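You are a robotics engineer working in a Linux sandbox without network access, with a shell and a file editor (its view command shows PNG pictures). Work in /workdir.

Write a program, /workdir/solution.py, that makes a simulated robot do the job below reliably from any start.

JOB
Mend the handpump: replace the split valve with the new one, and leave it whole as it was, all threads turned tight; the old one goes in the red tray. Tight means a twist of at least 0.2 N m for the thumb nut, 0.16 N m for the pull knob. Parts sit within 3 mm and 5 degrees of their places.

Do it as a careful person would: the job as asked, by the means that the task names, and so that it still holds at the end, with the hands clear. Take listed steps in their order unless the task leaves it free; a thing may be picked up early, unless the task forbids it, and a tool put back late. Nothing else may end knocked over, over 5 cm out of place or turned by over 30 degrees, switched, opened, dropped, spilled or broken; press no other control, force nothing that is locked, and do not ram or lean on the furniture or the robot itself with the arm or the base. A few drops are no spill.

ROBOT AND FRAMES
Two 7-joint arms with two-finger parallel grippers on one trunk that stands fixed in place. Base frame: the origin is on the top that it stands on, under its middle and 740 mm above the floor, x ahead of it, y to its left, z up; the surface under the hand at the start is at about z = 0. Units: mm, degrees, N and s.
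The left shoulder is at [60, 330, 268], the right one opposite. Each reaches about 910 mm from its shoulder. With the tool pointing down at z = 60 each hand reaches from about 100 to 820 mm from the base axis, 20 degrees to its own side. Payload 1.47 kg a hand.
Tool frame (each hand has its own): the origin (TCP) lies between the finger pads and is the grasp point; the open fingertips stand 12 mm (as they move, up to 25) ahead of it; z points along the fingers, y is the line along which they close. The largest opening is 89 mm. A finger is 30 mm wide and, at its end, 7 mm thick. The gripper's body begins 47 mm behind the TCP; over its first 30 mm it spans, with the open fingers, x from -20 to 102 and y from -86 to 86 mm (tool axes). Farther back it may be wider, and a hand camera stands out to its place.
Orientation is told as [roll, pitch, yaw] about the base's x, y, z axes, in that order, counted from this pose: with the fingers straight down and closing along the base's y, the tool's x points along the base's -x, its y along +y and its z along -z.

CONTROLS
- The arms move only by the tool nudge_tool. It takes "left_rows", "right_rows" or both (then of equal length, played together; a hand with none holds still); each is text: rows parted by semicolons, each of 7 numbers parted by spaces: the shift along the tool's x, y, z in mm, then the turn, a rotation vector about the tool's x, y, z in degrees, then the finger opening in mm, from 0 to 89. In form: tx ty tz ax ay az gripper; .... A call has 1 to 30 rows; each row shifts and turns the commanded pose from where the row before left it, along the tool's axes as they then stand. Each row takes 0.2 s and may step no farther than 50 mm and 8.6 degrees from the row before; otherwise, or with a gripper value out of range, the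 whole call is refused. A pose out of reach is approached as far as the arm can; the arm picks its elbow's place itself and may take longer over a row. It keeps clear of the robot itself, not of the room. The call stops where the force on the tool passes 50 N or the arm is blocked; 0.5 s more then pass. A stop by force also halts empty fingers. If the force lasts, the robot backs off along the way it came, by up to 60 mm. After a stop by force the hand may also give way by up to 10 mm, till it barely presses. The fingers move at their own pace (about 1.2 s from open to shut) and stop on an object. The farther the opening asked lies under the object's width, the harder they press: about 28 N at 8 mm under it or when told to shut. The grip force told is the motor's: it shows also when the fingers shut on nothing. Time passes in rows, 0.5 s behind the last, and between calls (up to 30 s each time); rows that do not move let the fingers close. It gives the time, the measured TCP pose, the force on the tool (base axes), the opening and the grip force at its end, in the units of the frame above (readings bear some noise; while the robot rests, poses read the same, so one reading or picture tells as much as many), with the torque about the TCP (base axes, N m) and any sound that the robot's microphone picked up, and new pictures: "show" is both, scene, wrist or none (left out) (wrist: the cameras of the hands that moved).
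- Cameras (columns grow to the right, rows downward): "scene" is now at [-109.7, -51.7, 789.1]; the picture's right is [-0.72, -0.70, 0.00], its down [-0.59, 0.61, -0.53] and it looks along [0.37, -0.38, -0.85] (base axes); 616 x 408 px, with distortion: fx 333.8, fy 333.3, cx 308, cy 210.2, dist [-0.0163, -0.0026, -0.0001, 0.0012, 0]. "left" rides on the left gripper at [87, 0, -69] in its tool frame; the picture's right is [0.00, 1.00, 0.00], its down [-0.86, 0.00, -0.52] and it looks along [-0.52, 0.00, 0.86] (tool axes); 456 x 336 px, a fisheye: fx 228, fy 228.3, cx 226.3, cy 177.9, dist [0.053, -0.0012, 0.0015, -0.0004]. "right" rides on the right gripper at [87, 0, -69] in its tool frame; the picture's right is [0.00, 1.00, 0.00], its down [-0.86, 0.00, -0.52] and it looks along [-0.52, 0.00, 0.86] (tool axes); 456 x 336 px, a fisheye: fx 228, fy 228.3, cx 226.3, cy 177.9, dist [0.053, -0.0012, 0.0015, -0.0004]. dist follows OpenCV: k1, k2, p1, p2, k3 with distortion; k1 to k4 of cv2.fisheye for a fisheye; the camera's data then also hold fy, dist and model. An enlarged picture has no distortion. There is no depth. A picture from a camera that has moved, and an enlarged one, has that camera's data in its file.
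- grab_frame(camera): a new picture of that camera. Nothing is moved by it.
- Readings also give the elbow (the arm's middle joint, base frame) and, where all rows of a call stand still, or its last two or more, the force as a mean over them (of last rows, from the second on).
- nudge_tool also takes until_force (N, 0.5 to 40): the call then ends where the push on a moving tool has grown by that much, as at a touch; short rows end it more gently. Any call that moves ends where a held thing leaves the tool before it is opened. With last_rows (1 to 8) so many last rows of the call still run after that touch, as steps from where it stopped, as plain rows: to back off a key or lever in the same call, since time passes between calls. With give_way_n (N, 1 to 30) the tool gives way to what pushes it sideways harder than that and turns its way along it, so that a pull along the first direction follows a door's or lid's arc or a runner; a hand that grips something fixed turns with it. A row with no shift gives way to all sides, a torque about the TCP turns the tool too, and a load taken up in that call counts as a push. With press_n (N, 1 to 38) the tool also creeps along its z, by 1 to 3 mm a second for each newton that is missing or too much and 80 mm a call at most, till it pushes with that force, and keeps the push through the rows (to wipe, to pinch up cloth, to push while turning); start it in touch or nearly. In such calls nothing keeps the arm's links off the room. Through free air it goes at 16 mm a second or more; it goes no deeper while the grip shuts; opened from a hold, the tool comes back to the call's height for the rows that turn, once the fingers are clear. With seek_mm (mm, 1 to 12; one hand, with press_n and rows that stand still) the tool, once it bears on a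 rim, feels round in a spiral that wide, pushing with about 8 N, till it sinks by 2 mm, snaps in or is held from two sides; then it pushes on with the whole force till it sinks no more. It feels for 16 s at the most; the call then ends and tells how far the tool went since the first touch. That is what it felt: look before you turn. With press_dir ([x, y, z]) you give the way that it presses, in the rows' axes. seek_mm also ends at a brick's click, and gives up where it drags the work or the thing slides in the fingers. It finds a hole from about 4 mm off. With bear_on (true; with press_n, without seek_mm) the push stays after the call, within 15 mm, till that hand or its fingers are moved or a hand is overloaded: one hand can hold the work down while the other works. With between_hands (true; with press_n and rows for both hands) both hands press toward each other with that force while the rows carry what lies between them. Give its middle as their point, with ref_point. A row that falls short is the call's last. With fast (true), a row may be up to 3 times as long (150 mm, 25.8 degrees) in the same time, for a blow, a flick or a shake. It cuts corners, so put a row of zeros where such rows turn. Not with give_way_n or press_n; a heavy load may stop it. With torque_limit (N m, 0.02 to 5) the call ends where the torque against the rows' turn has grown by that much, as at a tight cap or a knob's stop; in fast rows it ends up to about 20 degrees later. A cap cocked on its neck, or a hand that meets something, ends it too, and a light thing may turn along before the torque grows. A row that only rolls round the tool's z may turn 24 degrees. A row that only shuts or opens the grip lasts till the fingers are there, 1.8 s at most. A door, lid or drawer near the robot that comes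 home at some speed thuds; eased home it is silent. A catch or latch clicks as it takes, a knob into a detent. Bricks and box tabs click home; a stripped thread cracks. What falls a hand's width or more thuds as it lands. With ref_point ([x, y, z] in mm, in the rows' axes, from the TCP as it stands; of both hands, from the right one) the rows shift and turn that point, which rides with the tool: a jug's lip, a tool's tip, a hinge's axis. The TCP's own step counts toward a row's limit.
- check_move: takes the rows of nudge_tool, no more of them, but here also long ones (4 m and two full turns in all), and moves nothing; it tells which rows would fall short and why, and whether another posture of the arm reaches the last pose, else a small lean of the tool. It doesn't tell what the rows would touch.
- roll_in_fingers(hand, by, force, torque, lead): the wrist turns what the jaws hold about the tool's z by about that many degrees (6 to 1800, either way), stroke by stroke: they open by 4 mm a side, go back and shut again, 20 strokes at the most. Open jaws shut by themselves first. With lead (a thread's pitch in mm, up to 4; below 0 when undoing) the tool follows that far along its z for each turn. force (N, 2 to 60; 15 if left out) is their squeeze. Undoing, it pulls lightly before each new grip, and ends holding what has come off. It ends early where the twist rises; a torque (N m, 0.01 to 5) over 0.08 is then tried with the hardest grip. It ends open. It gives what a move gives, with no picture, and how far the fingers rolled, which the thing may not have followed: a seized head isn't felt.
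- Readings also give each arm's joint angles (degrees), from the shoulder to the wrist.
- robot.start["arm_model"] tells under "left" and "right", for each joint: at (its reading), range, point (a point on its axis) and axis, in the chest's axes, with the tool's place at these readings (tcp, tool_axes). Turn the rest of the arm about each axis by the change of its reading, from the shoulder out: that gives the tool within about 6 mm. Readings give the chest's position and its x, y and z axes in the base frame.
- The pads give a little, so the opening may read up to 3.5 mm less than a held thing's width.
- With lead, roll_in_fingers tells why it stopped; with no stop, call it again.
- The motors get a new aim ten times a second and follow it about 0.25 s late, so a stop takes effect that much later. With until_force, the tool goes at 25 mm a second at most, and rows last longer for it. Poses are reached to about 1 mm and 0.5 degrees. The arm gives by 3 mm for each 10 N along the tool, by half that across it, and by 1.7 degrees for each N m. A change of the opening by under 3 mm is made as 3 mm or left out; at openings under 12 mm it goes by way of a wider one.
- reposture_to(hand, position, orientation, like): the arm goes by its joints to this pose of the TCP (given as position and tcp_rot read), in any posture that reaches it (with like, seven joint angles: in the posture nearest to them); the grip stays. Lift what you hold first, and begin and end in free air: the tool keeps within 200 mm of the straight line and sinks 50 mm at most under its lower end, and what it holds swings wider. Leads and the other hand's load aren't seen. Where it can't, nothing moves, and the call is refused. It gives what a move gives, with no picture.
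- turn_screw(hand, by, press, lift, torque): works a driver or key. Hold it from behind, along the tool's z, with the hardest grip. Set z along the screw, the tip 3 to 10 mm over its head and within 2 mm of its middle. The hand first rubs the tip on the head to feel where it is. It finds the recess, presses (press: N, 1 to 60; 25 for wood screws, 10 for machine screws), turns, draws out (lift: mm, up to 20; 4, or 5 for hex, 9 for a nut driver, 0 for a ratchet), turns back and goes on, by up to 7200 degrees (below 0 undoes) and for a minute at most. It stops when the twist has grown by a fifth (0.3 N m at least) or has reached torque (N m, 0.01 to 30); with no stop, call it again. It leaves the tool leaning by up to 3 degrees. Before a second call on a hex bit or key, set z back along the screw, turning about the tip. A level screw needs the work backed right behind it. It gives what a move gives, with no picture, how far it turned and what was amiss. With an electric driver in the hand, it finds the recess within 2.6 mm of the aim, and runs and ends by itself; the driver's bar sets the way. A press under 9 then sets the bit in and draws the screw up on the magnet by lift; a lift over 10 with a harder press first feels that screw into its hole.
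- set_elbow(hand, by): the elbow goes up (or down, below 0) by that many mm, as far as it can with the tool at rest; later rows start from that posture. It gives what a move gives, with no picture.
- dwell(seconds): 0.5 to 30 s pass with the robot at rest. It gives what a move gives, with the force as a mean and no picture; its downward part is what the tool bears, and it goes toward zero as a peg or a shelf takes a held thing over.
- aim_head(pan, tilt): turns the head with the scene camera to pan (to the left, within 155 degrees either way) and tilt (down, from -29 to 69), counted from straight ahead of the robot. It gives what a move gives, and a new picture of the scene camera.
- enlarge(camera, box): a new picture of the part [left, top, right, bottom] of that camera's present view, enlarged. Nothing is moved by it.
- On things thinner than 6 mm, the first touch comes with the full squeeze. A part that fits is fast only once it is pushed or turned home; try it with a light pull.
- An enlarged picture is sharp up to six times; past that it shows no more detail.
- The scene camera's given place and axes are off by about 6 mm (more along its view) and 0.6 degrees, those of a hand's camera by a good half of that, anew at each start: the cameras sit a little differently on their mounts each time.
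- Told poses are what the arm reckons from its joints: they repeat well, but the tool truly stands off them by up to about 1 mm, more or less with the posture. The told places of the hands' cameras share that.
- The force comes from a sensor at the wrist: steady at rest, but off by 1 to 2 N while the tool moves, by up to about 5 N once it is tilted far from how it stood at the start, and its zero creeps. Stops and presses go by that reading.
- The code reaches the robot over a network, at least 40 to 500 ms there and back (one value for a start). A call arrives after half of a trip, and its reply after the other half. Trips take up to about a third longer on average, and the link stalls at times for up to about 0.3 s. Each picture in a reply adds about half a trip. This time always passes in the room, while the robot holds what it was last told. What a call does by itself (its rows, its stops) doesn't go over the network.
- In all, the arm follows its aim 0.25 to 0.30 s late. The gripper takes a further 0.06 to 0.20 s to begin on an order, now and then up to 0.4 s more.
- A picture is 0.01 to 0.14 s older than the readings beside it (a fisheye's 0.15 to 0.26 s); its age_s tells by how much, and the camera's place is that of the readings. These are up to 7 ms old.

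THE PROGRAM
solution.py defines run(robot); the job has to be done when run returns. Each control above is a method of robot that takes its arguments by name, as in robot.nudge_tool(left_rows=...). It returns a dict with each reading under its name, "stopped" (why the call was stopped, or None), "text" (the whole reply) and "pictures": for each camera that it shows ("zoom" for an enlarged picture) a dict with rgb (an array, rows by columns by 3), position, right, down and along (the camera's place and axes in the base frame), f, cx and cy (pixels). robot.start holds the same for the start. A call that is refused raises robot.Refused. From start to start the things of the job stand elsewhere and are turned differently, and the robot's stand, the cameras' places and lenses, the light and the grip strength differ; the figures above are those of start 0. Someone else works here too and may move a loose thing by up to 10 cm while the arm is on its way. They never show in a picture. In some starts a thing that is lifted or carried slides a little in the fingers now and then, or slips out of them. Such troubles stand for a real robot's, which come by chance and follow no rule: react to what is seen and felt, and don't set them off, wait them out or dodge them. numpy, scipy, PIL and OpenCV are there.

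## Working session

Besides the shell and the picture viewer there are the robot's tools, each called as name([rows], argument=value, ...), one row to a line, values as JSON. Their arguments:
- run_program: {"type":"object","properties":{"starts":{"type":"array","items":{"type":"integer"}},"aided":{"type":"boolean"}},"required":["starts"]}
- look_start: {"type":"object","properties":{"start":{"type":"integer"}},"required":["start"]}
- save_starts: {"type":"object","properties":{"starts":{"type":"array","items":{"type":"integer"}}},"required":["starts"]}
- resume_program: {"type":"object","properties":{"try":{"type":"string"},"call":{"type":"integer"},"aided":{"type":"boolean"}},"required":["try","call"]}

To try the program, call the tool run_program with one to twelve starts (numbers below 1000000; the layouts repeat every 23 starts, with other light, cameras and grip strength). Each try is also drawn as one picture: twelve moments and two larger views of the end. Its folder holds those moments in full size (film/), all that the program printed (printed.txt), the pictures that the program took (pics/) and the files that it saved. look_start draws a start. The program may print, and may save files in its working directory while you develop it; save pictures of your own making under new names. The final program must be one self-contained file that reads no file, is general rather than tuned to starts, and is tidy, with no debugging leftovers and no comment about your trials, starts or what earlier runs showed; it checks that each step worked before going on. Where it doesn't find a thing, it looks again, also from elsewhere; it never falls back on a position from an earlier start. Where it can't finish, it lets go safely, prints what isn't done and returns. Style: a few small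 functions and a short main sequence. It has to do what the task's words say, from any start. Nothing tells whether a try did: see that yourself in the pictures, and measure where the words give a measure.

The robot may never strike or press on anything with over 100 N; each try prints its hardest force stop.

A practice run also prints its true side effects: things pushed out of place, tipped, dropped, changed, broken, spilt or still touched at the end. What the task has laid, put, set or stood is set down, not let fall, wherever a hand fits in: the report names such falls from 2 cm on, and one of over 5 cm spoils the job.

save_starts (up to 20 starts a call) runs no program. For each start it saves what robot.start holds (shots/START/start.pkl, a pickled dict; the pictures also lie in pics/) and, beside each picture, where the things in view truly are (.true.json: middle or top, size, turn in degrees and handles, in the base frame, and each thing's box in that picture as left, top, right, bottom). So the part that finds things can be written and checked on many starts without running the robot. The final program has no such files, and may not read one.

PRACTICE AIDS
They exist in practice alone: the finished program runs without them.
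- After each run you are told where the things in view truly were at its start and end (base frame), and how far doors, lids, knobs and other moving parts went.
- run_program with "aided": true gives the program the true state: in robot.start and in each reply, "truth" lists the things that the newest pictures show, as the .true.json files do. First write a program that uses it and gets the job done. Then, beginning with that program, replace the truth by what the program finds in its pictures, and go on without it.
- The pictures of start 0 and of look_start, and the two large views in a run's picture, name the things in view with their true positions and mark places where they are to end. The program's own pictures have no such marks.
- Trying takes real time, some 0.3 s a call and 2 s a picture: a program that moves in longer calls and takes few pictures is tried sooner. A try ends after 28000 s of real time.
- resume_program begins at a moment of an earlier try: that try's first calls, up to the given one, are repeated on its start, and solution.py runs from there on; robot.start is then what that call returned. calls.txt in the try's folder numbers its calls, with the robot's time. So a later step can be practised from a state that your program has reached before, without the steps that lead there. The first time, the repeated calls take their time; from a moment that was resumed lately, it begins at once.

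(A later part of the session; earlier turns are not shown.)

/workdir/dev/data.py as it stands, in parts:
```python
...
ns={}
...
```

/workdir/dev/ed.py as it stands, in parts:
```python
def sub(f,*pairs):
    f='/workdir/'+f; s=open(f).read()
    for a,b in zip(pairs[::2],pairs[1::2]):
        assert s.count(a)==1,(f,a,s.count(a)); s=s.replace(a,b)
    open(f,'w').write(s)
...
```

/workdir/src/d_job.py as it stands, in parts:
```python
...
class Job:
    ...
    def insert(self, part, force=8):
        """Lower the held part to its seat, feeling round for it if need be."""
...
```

```bash
cd /workdir; cat dev/log.py dev/harness.py mk2.sh dev/tp.py dev/data.py dev/ed.py; ls runs | tail -20; ls runs/027_start13 runs/027_start13/pics | head -80
```

```text
# ---- development logging
REPLAY=None
_run=run
TAPE=None
def _truth(name):
    key={'first':'thumb nut','secon':'thumb nut','head':'pull knob','barre':'pump barrel','split':'split valve','new v':'new valve'}[name[:5]]
    return [t for t in getattr(TAPE,'last_truth',[]) if t['name']==key]
def _p(*a):
    print('%6.1f #%d'%(TAPE.t,len(TAPE.log)-1),*[np.round(x,2 if np.abs(x).max()<2 else 1) if isinstance(x,(np.ndarray,float)) else x for x in a],file=LOG,flush=True)
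def _hook(cls,name,after):
    f=getattr(cls,name)
    def g(self,*a,**k):
        try: r=f(self,*a,**k)
        except Trouble as e:
            _p('!!',name,e); raise
        after(self,r,*a,**k); return r
    setattr(cls,name,g)
_fr=find_rings
LAST={}
def find_rings(view,guess,rings,reach,cell,taken=()):
    r=_fr(view,guess,rings,reach,cell,taken); LAST['r']=r
    if reach>8 and reach!=18: _p('   rings',len(rings),reach,r[0],r[0]-guess[:2],round(float(r[1]),2))
    return r
def _loc(s,r,part,*a):
    ts=[t for t in _truth(part.name) if 'centre' in t]
    if ts:
        t=min(ts,key=lambda t:apart(t['centre'],part.place)); _p('locate',part.name,part.place,'err',part.place[:2]-t['centre'][:2],'yaw',round(wrap(part.yaw)),t['yaw'],'tilt',t['tilt'])
    else: _p('locate',part.name,part.place)
_hook(Job,'locate',_loc)
_hook(Job,'measure_pump',lambda s,r:_p('pump',s.arm.side,s.pump.place,float(s.pump.yaw),'mount',s.mount,[p.grips for p in(*s.nuts,s.head,s.barrel)]))
_hook(Job,'measure_pump',lambda s,r:s.robot.aim_head(pan=float(bearing(s.pump.place[:2]+(110,0))),tilt=62))
_hook(Job,'trust_feel',lambda s,r:_p('felt',s.pump.place,float(s.pump.yaw),s.bias))
_hook(Job,'rest',lambda s,r,a:_p('rest',a.side,a.pose))
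_hook(Job,'locate_tray',lambda s,r:_p('tray',s.tray.place,s.tray.yaw))
_hook(Job,'take',lambda s,r,p:_p('took',p.name,s.arm.pose,'w',s.arm.width,'shift',float(s.held_shift),'F',s.arm.force))
_lg=Job.let_go
def _let(s,z):
    _p('let go',s.held.name,s.arm.pose,'dz',float(s.arm.pose[2]-z-s.held.hold),'w',s.arm.width,'F',s.arm.force,'phi',round(s.arm.wrist_angle(s.arm.pose))); _lg(s,z)
Job.let_go=_let
_hook(Job,'stroke',lambda s,r,n,sense,*a,**k:_p('  stroke',sense,float(n.place[2]),'yaw',round(wrap(s.arm.pose[3]-s.pump.yaw-n.grips[0])),'F',s.arm.force,'T',float(s.arm.twist),'w',s.arm.width,'STOP' if r else ''))
_hook(Job,'wind',lambda s,r,*a:_p(' wind',a,r,float(s.arm.twist),float(s.arm.pose[3])))
_hook(Job,'travel',lambda s,r,g:_p(' travel',g,'J',np.round(s.arm.joints)))
_hook(Arm,'feel',lambda s,r,g,f,*a:_p('  feel',float(g[2]),f,r,float(s.pose[2]),'F',s.force) if r or f<6 else 0)
_hook(Arm,'bears',lambda s,r:_p('  bears',float(r)))
_hook(Arm,'seek',lambda s,r:_p(' SEEK',s.pose))
_note=Arm.note
def _n(s,r):
    x=[l for l in r.get('text','').split('\n') if l and not l.startswith(('t:','left_','right_','chest','head pan','left joints','right joints')) and 'the torque grew' not in l and 'the force on the tool changed' not in l and not l.endswith('can: row 1')]
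    if x and TAPE and len(TAPE.log)>1: _p('   >',' / '.join(x)[:260])
    return _note(s,r)
Arm.note=_n
def run(robot):
    global TAPE,LOG
    LOG=open('log.txt','w'); TAPE=Tape(robot,REPLAY); T=time.time()
    _run(TAPE); print('sim',round(TAPE.t),'real',round(time.time()-T),'calls',len(TAPE.log))


# ==== development harness ====
import pickle, time, os
class Tape:
    """records every call; can replay the first N calls of an earlier tape"""
    def __init__(s, robot, replay=None):
        s._r=robot; s.log=[]; s.old=[]; s.truth={}; s.t=0
        s.Refused=getattr(robot,'Refused',Exception)
        if replay:
            path,n=replay
            s.old=load_tape(path); s.old=s.old if n is None else s.old[:n+1]
            s.start=s.old[0][2]
        else: s.start=dict(robot.start)
        s.f=open('tape.pkl','wb') if robot is not None else None
        s._keep('start',{},s.start)
    def _keep(s,name,k,r):
        s.log.append(name)
        if isinstance(r,dict):
            s.t=r.get('t',s.t)
            if r.get('truth') is not None: s.last_truth=r['truth']
        if s.f:
            if isinstance(r,dict) and r.get('pictures'):
                r=dict(r); r['pictures']={c:{**p,'rgb':cv2.imencode('.png',p['rgb'])[1].tobytes()} for c,p in r['pictures'].items()}
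            pickle.dump((name,k,r),s.f); s.f.flush()
    def __getattr__(s,name):
        def call(**k):
            i=len(s.log)
            if i<len(s.old):
                n,k0,r=s.old[i]
                if n!=name: raise SystemError(f'replay differs at call {i}: {n} vs {name}')
            else:
                if s._r is None: raise EOFError('tape ended')
                try: r=getattr(s._r,name)(**k)
                except s._r.Refused as e: r='refused:'+str(e)
            s._keep(name,k,r)
            if isinstance(r,str): raise s.Refused(r)
            return r
        return call
def load_tape(path):
    out=[]
    with open(path,'rb') as f:
        while True:
            try: n,k,r=pickle.load(f)
            except EOFError: return out
            if isinstance(r,dict) and r.get('pictures'):
                for p in r['pictures'].values(): p['rgb']=cv2.imdecode(np.frombuffer(p['rgb'],np.uint8),1)
            out.append((n,k,r))
#!/bin/bash
# usage: mk2.sh extra.py  -> solution.py = src/*.py + harness + extra
cat src/*.py dev/harness.py "$@" > solution.py
import sys,glob; sys.path.insert(0,'/workdir/dev')
from data import *
d=glob.glob('/workdir/runs/'+sys.argv[1])[0]; a,b=int(sys.argv[2]),int(sys.argv[3]); side=sys.argv[4] if len(sys.argv)>4 else 'right'
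for i,(n,k,r) in enumerate(ns['load_tape'](d+'/tape.pkl')):
    if a<=i<=b:
        if isinstance(r,dict) and side+'_position' in r:
            rows=k.get(side+'_rows','')
            print(i,n[:5],len(rows.split(';')),{x:y for x,y in k.items() if 'rows' not in x},r['t'],r[side+'_position'],r[side+'_tcp_rot'],'F',r[side+'_contact_force'],'T',r[side+'_ft_torque'][2],'w',r[side+'_width'],(r['stopped'] or '')[:70])
        else: print(i,n,str(r.get('text') if isinstance(r,dict) else r)[:200].replace('\n',' '))
import glob,sys,os,re,pickle
import numpy as np,cv2
ns={}
def lib():
    src=''.join(open(f).read() for f in sorted(glob.glob('/workdir/src/*.py')))+open('/workdir/dev/harness.py').read()
    ns.clear(); exec(compile(src,'solution','exec'),ns); return ns
lib()
def survey(s):
    d=glob.glob(f'/workdir/runs/02[45]_start{s}')[0]
    T=ns['load_tape'](d+'/tape.pkl'); views=[];truth={}
    for n,k,r in T:
        if not isinstance(r,dict): continue
        for t in r.get('truth') or []:
            if 'centre' in t: truth[t['name']]=t
            else: truth.setdefault(t['name'],{**t,'centre':t['top']})
        for c,p in (r.get('pictures') or {}).items():
            p=dict(p,cam=k.get('camera',c),kind=c,reply=r)
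            for a in('position','right','down','along'): p[a]=np.array(p[a],float)
            views.append(p)
    return views,truth
def sub(f,*pairs):
    f='/workdir/'+f; s=open(f).read()
    for a,b in zip(pairs[::2],pairs[1::2]):
        assert s.count(a)==1,(f,a,s.count(a)); s=s.replace(a,b)
    open(f,'w').write(s)
def between(f,a,b,new):
    """replace from a up to (not including) b"""
    f='/workdir/'+f; s=open(f).read(); assert s.count(a)==1,(a,s.count(a)); i=s.index(a); j=s.index(b,i+1) if b else len(s)
    open(f,'w').write(s[:i]+new+s[j:])
024_start8
024_start9
025_start12
025_start13
025_start14
025_start15
025_start16
025_start17
025_start18
025_start19
025_start20
025_start21
025_start22
026_start0
026_start13
026_start2
027_start0
027_start13
027_start2
027_start6
runs/027_start13:
calls.txt
film
film.png
log.txt
pics
printed.txt
solution.py
tape.pkl

runs/027_start13/pics:
000_left.json
000_left.png
000_right.json
000_right.png
000_scene.json
000_scene.png
005_left.json
005_left.png
011_left.json
011_left.png
015_left.json
015_left.png
020_right.json
020_right.png
022_right.json
022_right.png
025_right.json
025_right.png
027_right.json
027_right.png
031_right.json
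031_right.png
032_scene.json
032_scene.png
033_scene.json
033_scene.png
034_scene.json
034_scene.png
043_left.json
043_left.png
044_zoom.json
044_zoom.png
050_left.json
050_left.png
051_zoom.json
051_zoom.png
057_left.json
057_left.png
058_zoom.json
058_zoom.png
078_scene.json
078_scene.png
113_left.json
113_left.png
116_left.json
116_left.png
122_right.json
122_right.png
124_right.json
124_right.png
127_right.json
127_right.png
129_right.json
129_right.png
133_right.json
133_right.png
134_scene.json
134_scene.png
135_scene.json
135_scene.png
136_scene.json
136_scene.png
144_left.json
144_left.png
146_zoom.json
146_zoom.png
150_left.json
150_left.png
151_zoom.json
```

```bash
cd /workdir; for s in 13; do grep -v "stroke" runs/027_start$s/log.txt | cut -c1-260 | head -120; done
```

```text
   8.7 #5    > stops so far: 1, the hardest at 60 N / stopped in row 4 (left hand): the force on the tool passed its limit at 60 N (the readings are from after the stop) (hand on the other arm); the commanded pose is now the measured one
   9.7 #6    > stops so far: 1, the hardest at 60 N
  10.7 #7    > stops so far: 1, the hardest at 60 N
  11.9 #8    > stops so far: 1, the hardest at 60 N
  14.6 #10    > stops so far: 1, the hardest at 60 N
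  15.8 #11    > stops so far: 1, the hardest at 60 N
  17.3 #13    > stops so far: 1, the hardest at 60 N
  21.7 #14    > stops so far: 1, the hardest at 60 N
  22.9 #15    > stops so far: 1, the hardest at 60 N
  25.8 #17    > stops so far: 1, the hardest at 60 N
  28.8 #19    > stops so far: 1, the hardest at 60 N
  31.8 #21    > stops so far: 1, the hardest at 60 N
  34.9 #23    > stops so far: 1, the hardest at 60 N
  36.5 #24    > stops so far: 1, the hardest at 60 N
  46.2 #29    > stops so far: 1, the hardest at 60 N
  47.5 #30    > stops so far: 1, the hardest at 60 N
  47.5 #30 rest right [  58.6 -688.9  430.7   89.8]
  53.9 #33    > stops so far: 1, the hardest at 60 N
  61.2 #34    > stops so far: 1, the hardest at 60 N
  61.2 #34  travel [123.  -26.4 270.    0. ] J [  62.  -23.   15.  132.    7.   71. -106.]
  66.8 #39    > stops so far: 1, the hardest at 60 N
  68.2 #40    > stops so far: 1, the hardest at 60 N
  68.2 #40  travel [123.  -26.4 270.  100. ] J [ 60. -23.  17. 132.   8.  71.  -6.]
  73.8 #45    > stops so far: 1, the hardest at 60 N
  75.3 #46    > stops so far: 1, the hardest at 60 N
  75.3 #46  travel [123.  -26.4 270.  200. ] J [ 52. -25.  24. 132.  11.  72.  90.]
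  75.3 #66 pump left [121.1 -29.1   0. ] 90.0 mount [-0.7 -0.5 -3.5 -0.1 -0.2 -0.1] [[0], [0], [90, -90], [33, -33]]
  83.4 #93 !! locate the arm cannot reach the place
  92.8 #94    > stops so far: 1, the hardest at 60 N
  95.0 #95    > stops so far: 1, the hardest at 60 N
  96.8 #96    > stops so far: 1, the hardest at 60 N
  99.9 #97    > stops so far: 1, the hardest at 60 N
 101.1 #98    > stops so far: 1, the hardest at 60 N
 103.7 #100    > stops so far: 1, the hardest at 60 N
 104.9 #101    > stops so far: 1, the hardest at 60 N
 106.4 #103    > stops so far: 1, the hardest at 60 N
 112.1 #104    > stops so far: 1, the hardest at 60 N
 113.7 #105    > stops so far: 1, the hardest at 60 N
 116.6 #107    > stops so far: 1, the hardest at 60 N
 119.5 #109    > stops so far: 1, the hardest at 60 N
 122.5 #111    > stops so far: 1, the hardest at 60 N
 125.4 #113    > stops so far: 1, the hardest at 60 N
 126.8 #114    > stops so far: 1, the hardest at 60 N
 136.2 #119    > stops so far: 1, the hardest at 60 N
 137.6 #120    > stops so far: 1, the hardest at 60 N
 137.6 #120 rest right [  61.4 -689.8  430.4   90.3]
 143.7 #123    > stops so far: 1, the hardest at 60 N
 151.2 #124    > stops so far: 1, the hardest at 60 N
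 151.2 #124  travel [122.9 -26.3 270.    0. ] J [  78.  -22.    2.  132.    1.   70. -101.]
 156.8 #129    > stops so far: 1, the hardest at 60 N
 156.8 #129  travel [122.9 -26.3 270.  100. ] J [ 60. -24.  18. 132.   7.  71.  -7.]
 162.3 #134    > stops so far: 1, the hardest at 60 N
 163.6 #135    > stops so far: 1, the hardest at 60 N
 163.6 #135  travel [122.9 -26.3 270.  200. ] J [ 53. -25.  23. 132.  10.  71.  91.]
 163.6 #147 pump left [121.1 -29.2   0. ] 90.0 mount [-0.5 -0.5 -3.2 -0.1 -0.2 -0.1] [[0], [0], [90, -90], [33, -33]]
 173.2 #151    > stops so far: 1, the hardest at 60 N
 180.8 #152    > stops so far: 1, the hardest at 60 N
 180.8 #152  travel [270.6 122.1 105.  135.4] J [ 56. -23. -12. 161.  -7.  42.   5.]
 180.8 #154    rings 3 12 [270. 120.] [-0.6 -2.1] 0.78
 180.8 #154 locate new valve [270. 120.   0.] err [0.99 1.  ] yaw 119 121.0 tilt 0
 182.9 #155    > stops so far: 1, the hardest at 60 N
 185.2 #156    > stops so far: 1, the hardest at 60 N
 187.0 #157    > stops so far: 1, the hardest at 60 N
 188.6 #158    > stops so far: 1, the hardest at 60 N
 192.6 #160    > stops so far: 1, the hardest at 60 N
 195.9 #161    > stops so far: 1, the hardest at 60 N
 195.9 #161  travel [121.1  22.8 208.   90. ] J [ 77. -30.   1. 148.   1.  62. -12.]
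 197.0 #162    > stops so far: 1, the hardest at 60 N
 198.0 #163    > stops so far: 1, the hardest at 60 N
 199.0 #164    > stops so far: 1, the hardest at 60 N
 201.9 #165    > stops so far: 1, the hardest at 60 N
 205.3 #166    > stops so far: 1, the hardest at 60 N
 206.9 #167    > stops so far: 1, the hardest at 60 N
 210.4 #168    > stops so far: 1, the hardest at 60 N
 212.0 #169    > stops so far: 1, the hardest at 60 N
 215.4 #170    > stops so far: 1, the hardest at 60 N
 217.1 #171    > stops so far: 1, the hardest at 60 N
 221.2 #172    > stops so far: 1, the hardest at 60 N
 222.8 #173    > stops so far: 1, the hardest at 60 N
 226.4 #174    > stops so far: 1, the hardest at 60 N
 228.1 #175    > stops so far: 1, the hardest at 60 N
 231.9 #176    > stops so far: 1, the hardest at 60 N
 233.6 #177    > stops so far: 1, the hardest at 60 N
 237.3 #178    > stops so far: 1, the hardest at 60 N
 238.9 #179    > stops so far: 1, the hardest at 60 N
 242.3 #180    > stops so far: 1, the hardest at 60 N
 244.0 #181    > stops so far: 1, the hardest at 60 N
 247.6 #182    > stops so far: 1, the hardest at 60 N
 249.4 #183    > stops so far: 1, the hardest at 60 N
 253.1 #184    > stops so far: 1, the hardest at 60 N
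 254.8 #185    > stops so far: 1, the hardest at 60 N
 258.7 #186    > stops so far: 1, the hardest at 60 N
 260.3 #187    > stops so far: 1, the hardest at 60 N
 263.9 #188    > stops so far: 1, the hardest at 60 N
 265.5 #189    > stops so far: 1, the hardest at 60 N
 269.2 #190    > stops so far: 1, the hardest at 60 N
 270.9 #191    > stops so far: 1, the hardest at 60 N
 274.8 #192    > stops so far: 1, the hardest at 60 N
 276.5 #193    > stops so far: 1, the hardest at 60 N
 280.1 #194    > stops so far: 1, the hardest at 60 N
 281.8 #195    > stops so far: 1, the hardest at 60 N
 285.9 #196    > stops so far: 1, the hardest at 60 N
 287.5 #197    > stops so far: 1, the hardest at 60 N
 291.3 #198    > stops so far: 1, the hardest at 60 N
 292.9 #199    > stops so far: 1, the hardest at 60 N
 296.6 #200    > stops so far: 1, the hardest at 60 N
 298.2 #201    > stops so far: 1, the hardest at 60 N
 301.9 #202    > stops so far: 1, the hardest at 60 N
 303.5 #203    > stops so far: 1, the hardest at 60 N
 307.4 #204    > stops so far: 1, the hardest at 60 N
 309.0 #205    > stops so far: 1, the hardest at 60 N
 312.5 #206    > stops so far: 1, the hardest at 60 N
 314.1 #207    > stops so far: 1, the hardest at 60 N
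 318.2 #208    > stops so far: 1, the hardest at 60 N
 319.9 #209    > stops so far: 1, the hardest at 60 N
 323.7 #210    > stops so far: 1, the hardest at 60 N
 325.3 #211    > stops so far: 1, the hardest at 60 N
 329.0 #212    > stops so far: 1, the hardest at 60 N
 330.6 #213    > stops so far: 1, the hardest at 60 N
 334.0 #214    > stops so far: 1, the hardest at 60 N
```

```bash
cd /workdir; python3 - <<'E'
import sys; sys.path.insert(0,'dev')
from ed import *
sub('dev/log.py',"'left joints','right joints'))","'left joints','right joints','stops so far'))")
E
grep -v "stroke\|stops so far: 1, the hardest at 60 N$\|travel" runs/027_start13/log.txt | sed 's/stops so far: 1, the hardest at 60 N \/ //' | cut -c1-200 | sed -n 8,200p; python3 dev/tp.py 027_start13 0 7 left;  python3 dev/tp.py 027_start13 0 7 right
```

```text
 180.8 #154 locate new valve [270. 120.   0.] err [0.99 1.  ] yaw 119 121.0 tilt 0
 353.7 #222   feel 192.5 5 False 193.2 F [ 0.8 -0.5 -1.2]
 355.7 #223 took first thumb nut [120.7  22.  208.2 129.9] w 25.2 shift 0.43 F [ 0.3 -0.3 -1.2]
 375.1 #229   feel 26.0 4 True 32.0 F [0.2 0.  0.3]
 375.1 #229 let go first thumb nut [312.7  -8.   32.  119.9] dz 1.0 w 25.2 F [0.2 0.  0.3] phi -7
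 550.8 #300   feel 192.6 5 False 192.8 F [ 0.6 -0.7 -1.4]
 552.9 #301 took second thumb nut [120.3 -82.2 208.3 130.2] w 25.2 shift 0.38 F [ 0.8 -0.5 -1.3]
 574.9 #308   feel 26.0 4 True 31.8 F [ 0.6 -0.5 -0.3]
 574.9 #308 let go second thumb nut [264.8 255.   31.8 150. ] dz 0.8 w 25.2 F [ 0.6 -0.5 -0.3] phi -10
 581.9 #312 felt [120.1 -30.    0. ] 89.9 [-0.95 -0.76  0.  ]
 606.9 #326   bears -0.23
 616.2 #329   bears 9.1
 616.2 #329 took head [ 120.2  -30.2  350.5 -180. ] w 39.6 shift -0.04 F [ 0.6 -0.5 -9.1]
 634.4 #336   feel 160.0 4 True 166.7 F [ 0.7 -0.3 -8.3]
 634.4 #336 let go head [ 263.8 -163.3  166.7 -180. ] dz 1.7 w 39.6 F [ 0.7 -0.3 -8.3] phi 68
 665.9 #352 took barrel [120.3 -29.2 119.3 123.1] w 52.0 shift -0.24 F [ 0.6 -0.6 -3.5]
 685.1 #358   feel 71.0 4 True 76.1 F [ 0.5 -0.6 -2.9]
 685.1 #358 let go barrel [ 300.8  327.3   76.1 -179.8] dz 0.1 w 52.0 F [ 0.5 -0.6 -2.9] phi 1
 716.8 #373 took split valve [120.  -30.1  74.6 122.9] w 15.6 shift -0.13 F [ 0.8 -0.5 -1.2]
 721.5 #377 tray [115.2 123.9   0. ] 70
 739.7 #383   feel 34.0 4 True 38.8 F [ 0.8 -0.7 -0.2]
 739.7 #383 let go split valve [115.1 123.6  38.8 140.1] dz -0.2 w 15.6 F [ 0.8 -0.7 -0.2] phi 35
 752.8 #394    rings 3 12 [268.9 119.1] [-1.05 -0.94] 0.78
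 752.8 #394 locate new valve [268.9 119.1   0. ] err [-0.06  0.07] yaw 119 121.0 tilt 0
 766.9 #402 took new valve [268.8 119.2  50.3 152. ] w 15.6 shift -0.15 F [ 0.3 -0.7 -1.3]
 788.9 #410   feel 54.0 8 True 58.4 F [ 0.6 -1.1 -0.6]
 788.9 #410 let go new valve [120.2 -29.9  58.4 123.1] dz -0.6 w 15.6 F [ 0.6 -1.1 -0.6] phi 24
 807.5 #421    rings 2 12 [301.3 327. ] [ 0.3  -0.32] 0.88
 807.5 #421 locate barrel [301.3 327.    0. ] err [ 0.34 -0.02] yaw 147 147.0 tilt 0
 824.2 #432 took barrel [301.6 326.6  91.  179.9] w 52.0 shift 0.26 F [ 0.4 -0.9 -3.1]
 847.1 #440   feel 99.0 8 True 103.9 F [ 0.6 -0.7 -2.8]
 847.1 #440 let go barrel [120.5 -30.3 103.9 123. ] dz -0.1 w 52.0 F [ 0.6 -0.7 -2.8] phi 23
 860.0 #450    rings 3 12 [ 261.  -164.8] [-2.8 -1.5] 0.46
 860.0 #450 locate head [ 261.  -164.8    0. ] err [ 0.   -0.82] yaw 90 90.0 tilt 1
 875.4 #458   bears 0.1
 878.9 #460   bears 8.7
 878.9 #460 took head [ 260.5 -164.6  184.6 -179.7] w 39.2 shift -0.11 F [ 0.3 -0.8 -8.7]
 884.9 #465    rings 1 9 [117.8 -81.1] [-2.9  1.1] 0.5
 884.9 #465    rings 1 9 [120.1  21.7] [-0.54 -0.12] 0.66
 886.8 #468    rings 1 9 [120.3 -81.5] [-2.4  1. ] 0.53
 886.8 #468    rings 1 9 [120.7  21.7] [-2.5  0.2] 0.65
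 889.1 #469   bears 8.5
 895.1 #470   feel 310.0 3 False 309.1 F [ 0.6 -0.7 -8.5]
 896.5 #471   bears 8.9
 902.5 #472   feel 275.0 3 False 273.2 F [ 0.5 -1.1 -8.7]
 904.0 #473   bears 8.8
 909.8 #475   feel 249.5 4 True 254.8 F [ 0.9 -0.5 -8.8]
 925.8 #482  wind (0.24, 60) True 0.29 172.2
 926.9 #483 let go head [121.9 -30.6 208.2 174.1] dz 0.2 w 39.2 F [-5.5  1.1 -0.5] phi 74
 949.5 #494    rings 2 12 [264.8 255.1] [ 0.37 -0.08] 0.72
 949.5 #494 locate second thumb nut [264.8 255.1   0. ] err [-0.16  0.1 ] yaw 110 153.0 tilt 0
 969.0 #506 took second thumb nut [264.8 255.3  45.8 109.9] w 25.2 shift 0.19 F [ 0.7 -0.9 -1.2]
 989.0 #515   feel 180.5 4 True 185.3 F [ 0.4 -0.7 -0.4]
 989.0 #515 let go second thumb nut [119.9 -82.2 185.3  89.9] dz -0.2 w 25.2 F [ 0.4 -0.7 -0.4] phi -8
1197.0 #587  wind (0.12, 8) False 0.11 97.7
1206.9 #593  wind (0.12, 8) False 0.09 113.9
1218.0 #599  wind (0.12, 8) False 0.05 104.0
1228.5 #605  wind (0.12, 8) False 0.1 114.6
1236.0 #609  wind (0.12, 8) True 0.13 119.6
1254.4 #619    rings 2 12 [312.8  -8.7] [ 0.36 -1.08] 0.75
1254.4 #619 locate first thumb nut [312.8  -8.7   0. ] err [-0.16 -0.7 ] yaw 80 125.0 tilt 0
1268.9 #627 took first thumb nut [312.5  -8.8  46.1  80.2] w 25.2 shift -0.11 F [ 1.  -0.9 -1.4]
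1285.4 #634   feel 180.5 4 True 186.3 F [ 0.8 -0.4 -0.2]
1285.4 #634 let go first thumb nut [120.5  22.  186.3  89.8] dz 0.8 w 25.2 F [ 0.8 -0.4 -0.2] phi -11
1295.1 #639  wind (0.12, 8) True 0.12 79.3
1320.4 #653  wind (0.3, 8) False 0.29 112.0
1327.2 #656  wind (0.3, 8) True 0.3 113.0
1351.0 #669  wind (0.3, 8) False 0.09 102.7
1361.2 #675  wind (0.3, 8) False 0.19 81.7
1370.9 #681  wind (0.3, 8) False 0.13 102.0
1381.0 #687  wind (0.3, 8) False 0.18 83.4
1391.3 #693  wind (0.3, 8) False 0.15 118.1
1401.2 #699  wind (0.3, 8) False 0.17 99.9
1411.7 #705  wind (0.3, 8) False 0.19 83.2
1421.5 #711  wind (0.3, 8) False 0.13 117.9
1431.8 #717  wind (0.3, 8) False 0.09 98.4
1442.5 #723  wind (0.3, 8) False 0.21 87.4
1458.8 #731  wind (0.3, 8) False 0.23 89.4
1466.2 #734  wind (0.3, 8) True 0.38 58.4
1491.4 #748  wind (0.3, 8) False 0.27 109.2
1502.9 #754  wind (0.3, 8) True 0.3 100.3
0 start 1 {} 0.0 [369.2, 130.1, 408.3] [0.0, 0.0, 0.0] F [0.2, 0.0, 0.1] T 0.0 w 88.8 
1 nudge 1 {} 0.9 [369.3, 130.3, 408.3] [0.0, 0.0, 0.0] F [0.1, 0.0, 0.0] T 0.0 w 88.8 
2 nudge 19 {} 5.6 [316.0, 4.3, 427.3] [-2.3, 1.6, 125.9] F [-27.9, 7.9, -6.3] T -1.73 w 88.8 
3 set_e 1 {'hand': 'left', 'by': 200} 6.8 [316.4, 4.3, 427.4] [-2.4, 1.7, 125.8] F [-27.7, 7.7, -6.4] T -1.72 w 88.8 
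4 grab_frame taken
5 nudge 8 {} 8.7 [326.9, 13.6, 426.3] [-4.7, 1.1, 124.2] F [-1.3, 0.1, -0.7] T 0.0 w 88.8 stopped in row 4 (left hand): the force on the tool passed its limit a
6 nudge 1 {} 9.7 [321.8, 9.7, 429.1] [0.5, 0.5, 124.1] F [-6.9, -2.9, 0.6] T -0.79 w 88.8 
7 nudge 1 {} 10.7 [322.1, 5.6, 430.0] [-0.2, 0.2, 128.4] F [-12.8, -5.2, 0.0] T -1.4 w 88.8 
0 start 1 {} 0.0 [365.4, -140.4, 441.4] [0.0, 0.0, 0.0] F [-0.1, -0.1, -0.1] T 0.0 w 88.8 
1 nudge 1 {} 0.9 [365.4, -140.4, 441.5] [0.0, 0.0, 0.0] F [-0.1, 0.0, -0.1] T 0.0 w 88.8 
2 nudge 1 {} 5.6 [377.0, -149.2, 445.7] [1.9, 2.6, -5.0] F [28.2, -8.2, 6.3] T -2.16 w 88.8 
3 set_e 1 {'hand': 'left', 'by': 200} 6.8 [377.0, -149.2, 445.8] [1.9, 2.6, -5.1] F [27.6, -8.0, 6.2] T -2.12 w 88.8 
4 grab_frame taken
5 nudge 1 {} 8.7 [381.4, -143.8, 444.5] [0.8, 4.4, -7.8] F [1.3, -0.2, -0.9] T 0.02 w 88.8 stopped in row 4 (left hand): the force on the tool passed its limit a
6 nudge 1 {} 9.7 [382.4, -143.3, 444.0] [0.5, 3.9, -7.3] F [7.9, 2.0, -0.9] T -0.51 w 88.8 
7 nudge 1 {} 10.7 [385.3, -143.4, 444.4] [0.3, 4.4, -8.2] F [13.3, 5.0, -0.2] T -0.89 w 88.8 
```

```bash
cd /workdir; grep -v "stroke\|travel" runs/027_start0/log.txt | cut -c1-200 | head -170
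```

```text
  44.3 #25 rest left [398.1 206.6 429.8 160. ]
  72.6 #61 pump right [ 176.2 -205.     0. ] 314.5 mount [ 2.1  2.7  2.2 -0.1  0.1  0.1] [[180], [0], [-90], [-33, -147, 33, 147]]
  96.8 #68    rings 3 12 [ 250.2 -476.5] [-4.1 -2.2] 0.79
  96.8 #68 locate new valve [ 250.2 -476.5    0. ] err [-0.83 -0.47] yaw -101 -101.0 tilt 0
 242.9 #125   feel 190.8 5 True 185.7 F [-0.5 -0.1  0.1]
 277.9 #138   feel 192.5 5 False 193.5 F [ 0.   0.3 -0.5]
 280.0 #139 took first thumb nut [ 213.7 -241.4  208.9  174.4] w 25.2 shift 0.96 F [ 0.   0.1 -0.6]
 290.6 #143    > heard: thud / stopped in row 14 (right hand): the held thing left the tool; the commanded pose is now the measured one
 300.1 #146   feel 26.0 4 True 41.2 F [0.1 0.5 0.1]
 300.1 #146 let go first thumb nut [ 492.7 -247.2   41.2  180. ] dz 10.2 w 14.4 F [0.1 0.5 0.1] phi -11
 308.9 #154    rings 2 12 [ 491.8 -249. ] [-0.93 -1.78] 0.73
 308.9 #154 locate first thumb nut [ 491.8 -249.     0. ] err [-0.23 -0.98] yaw -45 9.0 tilt 0
 327.6 #165 took first thumb nut [ 491.7 -248.7   46.2  134.7] w 24.8 shift 0.39 F [-0.1  0.3 -0.4]
 336.6 #170   feel 26.0 4 True 31.0 F [-0.5  0.   0.4]
 336.6 #170 let go first thumb nut [ 492.5 -248.1   31.   179.9] dz 0.0 w 24.8 F [-0.5  0.   0.4] phi -11
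 519.0 #240   feel 192.4 5 False 192.7 F [-0.3  0.3 -0.3]
 521.1 #241 took second thumb nut [ 140.6 -168.1  208.    -5.7] w 25.2 shift -0.82 F [-0.1  0.5 -0.1]
 546.7 #248   feel 26.0 4 True 31.8 F [-0.1 -0.1  0.6]
 546.7 #248 let go second thumb nut [ 552.1 -163.9   31.8 -149.7] dz 0.8 w 25.2 F [-0.1 -0.1  0.6] phi 12
 553.8 #252 felt [ 176.8 -205.     0. ] -45.0 [0.66 0.02 0.  ]
 582.1 #266   bears -0.88
 591.6 #269   bears 8.3
 591.6 #269 took head [ 177.3 -205.   350.8 -135.1] w 39.2 shift 0.82 F [ 0.3  0.3 -8.3]
 619.9 #277   feel 160.0 4 True 166.8 F [ 0.   0.5 -7.7]
 619.9 #277 let go head [ 600.9 -259.7  166.8 -135. ] dz 1.8 w 39.2 F [ 0.   0.5 -7.7] phi 38
 657.1 #292 took barrel [ 176.4 -205.2  119.3  -78. ] w 52.0 shift -0.08 F [ 0.   0.1 -2.4]
 677.9 #299   feel 71.0 4 True 75.6 F [ 0.2  0.5 -2.3]
 677.9 #299 let go barrel [ 276.1 -332.    75.6  180. ] dz -0.4 w 52.0 F [ 0.2  0.5 -2.3] phi 1
 710.0 #312 took split valve [ 176.7 -204.4   73.8  -77.8] w 15.6 shift 0.31 F [ 0.3  0.4 -0.5]
 718.8 #317 tray [ 402.4 -402.6    0. ] 135
 736.5 #323   feel 34.0 4 True 38.8 F [0.  0.3 0.7]
 736.5 #323 let go split valve [ 403.  -403.    38.8  160.3] dz -0.2 w 15.6 F [0.  0.3 0.7] phi -8
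 751.4 #335    rings 3 12 [ 250.8 -476.5] [ 0.6  -0.04] 0.79
 751.4 #335 locate new valve [ 250.8 -476.5    0. ] err [-0.23 -0.51] yaw -101 -101.0 tilt 0
 765.9 #343 took new valve [ 250.6 -476.3   50.2  111.7] w 15.6 shift -0.28 F [ 0.   0.2 -0.5]
 776.3 #346    > stopped in row 11 (right hand): the held thing left the tool; the commanded pose is now the measured one
 785.6 #350   feel 54.0 8 True 67.9 F [-0.2 -0.2  3.5]
 792.0 #351    > the right tool went since the first touch: [2.8, -2.9, 0.1] / stops so far: 1 / stopped in row 3 (right hand): the arm was blocked (hand on something outside); the commanded pose is n
 792.0 #351  SEEK [ 179.5 -207.2   67.9  167.9]
 793.5 #352    > stops so far: 1
 795.7 #353    > stops so far: 1
 797.6 #354    > stops so far: 1
 801.3 #357    > stops so far: 1
 803.2 #358    > stops so far: 1
 807.5 #359    > stops so far: 1
 807.5 #361    rings 3 12 [ 176.4 -205.9] [-3.1  1.3] 0.78
 807.5 #361 locate new valve [ 176.4 -205.9   24. ] err [-0.64  0.08] yaw -12 -12.0 tilt 0
 810.2 #362    > stops so far: 1
 815.4 #364    > stops so far: 1
 821.2 #365    > stops so far: 1
 822.2 #366    > stops so far: 1
 823.2 #367    > stops so far: 1
 824.3 #368    > stops so far: 1
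 825.4 #369    > stops so far: 1
 828.3 #370    > stops so far: 1
 830.0 #371    > stops so far: 1
 832.1 #372    > stops so far: 1
 832.1 #372 took new valve [ 176.2 -204.6   74.1  -78.1] w 15.6 shift 0.17 F [ 0.3  0.3 -0.5]
 834.9 #374    > stops so far: 1
 836.8 #375    > stops so far: 1
 843.4 #376    > stops so far: 1
 844.5 #377    > stops so far: 1
 845.6 #378    > stops so far: 1
 849.9 #379    > stops so far: 1
 851.6 #380    > stops so far: 1
 851.6 #380   feel 54.0 8 True 59.2 F [-0.1  0.3  0.7]
 851.6 #380 let go new valve [ 177.1 -204.5   59.2  -77.7] dz 0.2 w 15.6 F [-0.1  0.3  0.7] phi 55
 853.3 #381    > stops so far: 1
 854.9 #382    > stops so far: 1
 856.6 #383    > stops so far: 1
 858.9 #384    > stops so far: 1
 861.2 #385    > stops so far: 1
 867.1 #388    > stops so far: 1
 869.3 #389    > stops so far: 1
 874.7 #390    > stops so far: 1
 874.7 #392    rings 2 12 [ 275.7 -332.3] [-0.48 -0.3 ] 0.91
 874.7 #392 locate barrel [ 275.7 -332.3    0. ] err [-0.3 -0.3] yaw -147 -147.0 tilt 0
 877.7 #395    > stops so far: 1
 880.5 #396    > stops so far: 1
 881.6 #397    > stops so far: 1
 882.6 #398    > stops so far: 1
 883.7 #399    > stops so far: 1
 886.7 #400    > stops so far: 1
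 888.7 #401    > stops so far: 1
 890.8 #402    > stops so far: 1
 890.8 #402 took barrel [ 275.8 -332.2   91.2  179.7] w 52.0 shift 0.1 F [ 0.   0.1 -2.5]
 896.7 #404    > stops so far: 1
 903.4 #405    > stops so far: 1
 904.4 #406    > stops so far: 1
 905.5 #407    > stops so far: 1
 906.6 #408    > stops so far: 1
 907.7 #409    > stops so far: 1
 913.1 #410    > stops so far: 1
 914.9 #411    > stops so far: 1
 914.9 #411   feel 99.0 8 True 104.1 F [-0.4  0.4 -2.2]
 914.9 #411 let go barrel [ 177.6 -204.4  104.1  -78. ] dz 0.1 w 52.0 F [-0.4  0.4 -2.2] phi 55
 916.5 #412    > stops so far: 1
 918.4 #413    > stops so far: 1
 920.1 #414    > stops so far: 1
 922.3 #415    > stops so far: 1
 923.8 #416    > stops so far: 1
 930.5 #419    > stops so far: 1
 932.1 #420    > stops so far: 1
 936.7 #421    > stops so far: 1
 936.7 #423    rings 3 12 [ 604.4 -257.1] [4.1 3.2] 0.47
 936.7 #423 locate head [ 604.4 -257.1    0. ] err [ 0.39 -1.1 ] yaw -45 -45.0 tilt 0
 941.0 #426    > stops so far: 1
 942.8 #427    > stops so far: 1
 945.5 #428    > stops so far: 1
 946.6 #429    > stops so far: 1
 947.7 #430    > stops so far: 1
 948.8 #431    > stops so far: 1
 949.9 #432    > stops so far: 1
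 952.7 #433    > stops so far: 1
 954.8 #434    > stops so far: 1
 956.3 #435    > stops so far: 1
 956.3 #435   bears -0.66
 958.4 #436    > stops so far: 1
 959.9 #437    > stops so far: 1
 959.9 #437   bears 8.0
 959.9 #437 took head [ 604.1 -257.6  184.5 -135.6] w 39.2 shift -0.42 F [ 0.   0.1 -8. ]
 967.1 #439    > stops so far: 1
 968.5 #440    > stops so far: 1
 974.4 #441    > stops so far: 1
 974.4 #443    rings 1 9 [ 143.3 -168.4] [3.3 1.6] 0.55
 974.4 #443    rings 1 9 [ 218.4 -239.4] [4.4 3.7] 0.61
 976.4 #444    > stops so far: 1
 977.6 #445    > stops so far: 1
 978.9 #446    > stops so far: 1
 979.9 #447    > stops so far: 1
 979.9 #449    rings 1 9 [ 141.3 -167.9] [4.2 2.3] 0.56
 979.9 #449    rings 1 9 [ 212.5 -241.5] [2.1 2.6] 0.59
 982.0 #450    > stops so far: 1
 982.0 #452    rings 1 9 [ 141.1 -167.9] [3.4 1.7] 0.55
 982.0 #452    rings 1 9 [ 213.4 -239.9] [2.1 3.2] 0.6
 984.1 #453    > stops so far: 1
 985.1 #454    > stops so far: 1
 986.2 #455    > stops so far: 1
 987.2 #456    > stops so far: 1
 987.2 #458    rings 1 9 [ 141.9 -167.3] [3.7 2.1] 0.55
 987.2 #458    rings 1 9 [ 214.4 -239.4] [2.5 3.3] 0.58
 989.3 #459    > stops so far: 1
 990.9 #460    > stops so far: 1
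 990.9 #460   bears 7.8
 995.5 #461    > stops so far: 1
 997.1 #462    > stops so far: 1
 997.1 #462   feel 310.0 3 True 321.3 F [ 0.2  0.2 -7.9]
1003.9 #465    > stops so far: 1
1005.5 #466    > stops so far: 1
1017.8 #467    > stops so far: 1
1018.8 #468    > stops so far: 1
1021.8 #469    > stops so far: 1
1023.7 #470    > stops so far: 1
1023.7 #470   feel 160.0 4 True 167.2 F [-0.1  0.5 -7.1]
1023.7 #470 let go head [ 600.7 -261.4  167.2 -135.7] dz 2.2 w 39.2 F [-0.1  0.5 -7.1] phi 37
1025.3 #471    > stops so far: 1
1027.3 #472    > stops so far: 1
1029.0 #473    > stops so far: 1
1032.1 #476    > stops so far: 1
1033.7 #477    > stops so far: 1
1033.7 #479    rings 3 12 [ 603.  -259.5] [1.96 1.62] 0.45
1033.7 #479 locate head [ 603.  -259.5    0. ] err [-0.04 -0.49] yaw -45 -45.0 tilt 1
1038.0 #482    > stops so far: 1
1039.2 #483    > stops so far: 1
1041.9 #484    > stops so far: 1
1042.9 #485    > stops so far: 1
1044.0 #486    > stops so far: 1
1045.0 #487    > stops so far: 1
1046.1 #488    > stops so far: 1
1049.0 #489    > stops so far: 1
```

```bash
cd /workdir; cat > lg.sh <<'E'
#!/bin/bash
# usage: lg.sh RUNFOLDER [pattern to drop]
grep -v "${2:-stroke\|travel}" runs/$1/log.txt | grep -v "> stops so far: [0-9]*\(, the hardest at [0-9]* N\)\?$" | cut -c1-210
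E
chmod +x lg.sh; ./lg.sh 027_start0 | awk '$1>1049'; echo ------; ./lg.sh 027_start2 | grep -i "valve\|!!\|>" 
```

```text
1052.5 #491   bears -0.83
1056.1 #493   bears 8.0
1056.1 #493 took head [ 603.3 -259.2  184.4 -135.2] w 39.2 shift 0.38 F [-0.1  0.3 -8. ]
1069.2 #498    rings 1 9 [ 143.2 -166. ] [2.7 2.2] 0.53
1069.2 #498    rings 1 9 [ 217.3 -238.7] [3.2 3.1] 0.66
1074.4 #504    rings 1 9 [ 140.2 -166.9] [2.1 3. ] 0.59
1074.4 #504    rings 1 9 [ 213.  -240.3] [2.  3.7] 0.63
1076.5 #507    rings 1 9 [ 143.1 -167.7] [4.5 3.3] 0.55
1076.5 #507    rings 1 9 [ 215.4 -241.2] [3.4 3.5] 0.65
1081.8 #513    rings 1 9 [ 138.8 -168.2] [2.9 3.4] 0.59
1081.8 #513    rings 1 9 [ 212.3 -241.1] [2.8 4. ] 0.59
1085.4 #515   bears 7.8
1091.5 #516   feel 310.0 3 False 309.8 F [-0.3  0.2 -7.9]
1093.0 #517   bears 7.9
1099.0 #518   feel 275.0 3 False 273.8 F [ 0.   0.2 -8.1]
1100.5 #519   bears 8.1
1106.3 #521   feel 249.5 4 True 254.6 F [ 0.2 -0.1 -7.9]
1120.1 #527  wind (0.24, 60) True 0.27 -143.8
1121.1 #528 let go head [ 174.5 -208.   208.5 -141.2] dz 0.5 w 39.2 F [ 0.8  1.5 -1.2] phi -8
1147.1 #540    rings 2 12 [ 552.9 -164.2] [ 0.11 -0.71] 0.74
1147.1 #540 locate second thumb nut [ 552.9 -164.2    0. ] err [ 0.92 -1.2 ] yaw 171 -158.0 tilt 0
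1163.2 #549 took second thumb nut [ 552.8 -164.3   45.5  170.6] w 24.4 shift -0.28 F [ 0.   0.5 -0.3]
1188.2 #559   feel 180.5 4 True 184.9 F [0.5 0.5 0.8]
1188.2 #559 let go second thumb nut [ 139.8 -168.3  184.9  -45.3] dz -0.6 w 23.6 F [0.5 0.5 0.8] phi 71
1396.0 #631  wind (0.12, 8) False 0.08 -20.0
1407.3 #637  wind (0.12, 8) False 0.03 -33.4
1419.5 #643  wind (0.12, 8) False 0.08 -34.4
1430.8 #649  wind (0.12, 8) False 0.06 -32.8
1442.2 #655  wind (0.12, 8) False 0.1 -28.2
1452.3 #661  wind (0.12, 8) False 0.11 -18.5
1462.7 #667  wind (0.12, 8) False 0.08 -26.8
1473.6 #673  wind (0.12, 8) False 0.09 -23.7
1480.1 #676  wind (0.12, 8) True 0.14 -9.0
1504.0 #686    rings 2 12 [ 492.7 -248.4] [ 0.62 -0.27] 0.73
1504.0 #686 locate first thumb nut [ 492.7 -248.4    0. ] err [ 0.73 -0.37] yaw 0 55.0 tilt 0
1521.5 #697 took first thumb nut [ 492.7 -248.1   47.   179.9] w 24.8 shift 0.17 F [-0.2  0.1 -0.3]
1539.6 #705   feel 180.5 4 True 187.3 F [-0.6  0.2  0.7]
1539.6 #705 let go first thumb nut [ 213.7 -242.   187.3  134.8] dz 1.8 w 24.8 F [-0.6  0.2  0.7] phi -75
1646.0 #747  wind (0.12, 8) False -0.01 128.5
1656.9 #753  wind (0.12, 8) False -0.07 164.2
1666.1 #757  wind (0.12, 8) True 0.14 152.1
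1692.1 #767  wind (0.3, 8) True 0.31 -50.1
1720.1 #780  wind (0.3, 8) False 0.2 142.5
1734.5 #786  wind (0.3, 8) True 0.32 101.3
1766.0 #799  wind (0.3, 8) True 0.3 -57.9
------
  96.3 #68 locate new valve [229.3 -85.8   0. ] err [-0.66  1.24] yaw 106 90.0 tilt 0
 630.0 #287 took split valve [ 180.    30.4   74.6 -122.9] w 16.0 shift 0.16 F [ 0.   0.1 -1.4]
 652.0 #297 let go split valve [ 131.1 -162.6   38.6 -119.8] dz -0.4 w 16.0 F [ 0.2  0.3 -0.8] phi -7
 670.3 #309 locate new valve [229.9 -86.    0. ] err [-0.1  1. ] yaw 109 90.0 tilt 0
 689.7 #320 took new valve [230.  -85.7  50.1 142.1] w 16.0 shift -0.14 F [ 0.  -0.1 -1.5]
 712.8 #328 let go new valve [180.5  30.8  59.2 -56.9] dz 0.2 w 16.0 F [-0.2 -0.1  0.1] phi 52
 746.4 #348 !! take the fingers missed the barrel
```

```bash
cd /workdir; ./lg.sh 027_start6; cat runs/027_start6/printed.txt
```

```text
  41.6 #26 rest left [ 60.8 689.8 431.7 -89.9]
  69.7 #63 pump right [  63. -106.    0.] 45.1 mount [-2.1  3.6 -8.8 -0.3 -0.1 -0.1] [[180], [180], [-90, 90], [-147, 147, -33]]
  85.1 #70    rings 3 12 [433.4   8.5] [ 0.26 -0.54] 0.79
  85.1 #70 locate new valve [433.4   8.5   0. ] err [-0.6   1.52] yaw 126 126.0 tilt 0
 241.3 #139   feel 192.6 5 False 192.9 F [-0.1  0.1 -0.8]
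 243.1 #140 took first thumb nut [100.4 -68.5 207.9 -94.8] w 25.2 shift 0.34 F [ 0.2  0.2 -0.7]
 260.7 #146   feel 26.0 4 True 31.4 F [-0.3  0.   0.7]
 260.7 #146 let go first thumb nut [ 228.1 -188.4   31.4 -149.8] dz 0.4 w 25.2 F [-0.3  0.   0.7] phi -10
 399.3 #210   feel 191.3 5 True 185.9 F [ 0.2 -0.3 -0.3]
 407.2 #214   feel 191.1 5 True 185.3 F [ 1.3 -7.   0.7]
 423.4 #221   feel 192.4 5 False 191.3 F [-0.1 -3.6 -2.3]
 425.2 #222 took second thumb nut [  26.4 -142.3  208.1  -94.8] w 25.2 shift -0.04 F [-0.3  0.  -0.8]
 444.3 #229   feel 26.0 4 True 32.1 F [-0.3 -0.4  0.8]
 444.3 #229 let go second thumb nut [ 300.3 -127.7   32.1 -120.1] dz 1.1 w 25.2 F [-0.3 -0.4  0.8] phi 20
 450.5 #233 felt [  63.6 -106.2    0. ] 45.1 [ 0.53 -0.17  0.  ]
 468.8 #244   bears -0.29
 477.3 #247   bears 8.4
 477.3 #247 took head [  63.8 -106.3  350.7  -45.3] w 39.3 shift 0.22 F [ 0.  -0.1 -8.4]
lift off the head: there is no room for the head
lift off the head: there is no room for the head
lift off the head: there is no room for the head
lift off the head: there is no room for the head
let go and clear the hand: there is no room for the head
let go and clear the hand: there is no room for the head
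let go and clear the hand: there is no room for the head
let go and clear the hand: there is no room for the head
Not done: lift off the head; lift out the barrel; put the split valve in the tray; put in the new valve; put back the barrel; put back the head; run down the second nut; run down the first nut; tighten the second nut; tighten the first nut; try the second nut again
sim 477 real 547 calls 248
```

```bash
cd /workdir; ls runs/027_start2/pics/*zoom.png; python3 - <<'E'
import sys; sys.path.insert(0,'dev')
from data import *
import cv2
ims=[]
for d,idx in (('027_start2',[68,309]),('027_start0',[68,335,361]),('027_start13',[154,394]),('027_start6',[70])):
    T=ns['load_tape']('runs/'+d+'/tape.pkl')
    for i in idx:
        im=T[i][2]['pictures']['zoom']['rgb']; print(im.shape)
        ims.append(cv2.resize(im,(400,int(400*im.shape[0]/im.shape[1]))))
H=max(i.shape[0] for i in ims)
ims=[np.pad(i,((0,H-i.shape[0]),(0,0),(0,0))) for i in ims]
cv2.imwrite('view/a.png',np.vstack([np.hstack(ims[:4]),np.hstack(ims[4:])])[...,::-1])
E
```

```text
runs/027_start2/pics/041_zoom.png
runs/027_start2/pics/047_zoom.png
runs/027_start2/pics/053_zoom.png
runs/027_start2/pics/081_zoom.png
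runs/027_start2/pics/355_zoom.png
runs/027_start2/pics/387_zoom.png
runs/027_start2/pics/405_zoom.png
runs/027_start2/pics/411_zoom.png
runs/027_start2/pics/418_zoom.png
runs/027_start2/pics/447_zoom.png
runs/027_start2/pics/465_zoom.png
runs/027_start2/pics/469_zoom.png
runs/027_start2/pics/472_zoom.png
runs/027_start2/pics/478_zoom.png
runs/027_start2/pics/508_zoom.png
runs/027_start2/pics/623_zoom.png
(456, 456, 3)
(456, 456, 3)
(456, 456, 3)
(456, 456, 3)
(456, 456, 3)
(456, 456, 3)
(456, 456, 3)
(456, 456, 3)
```

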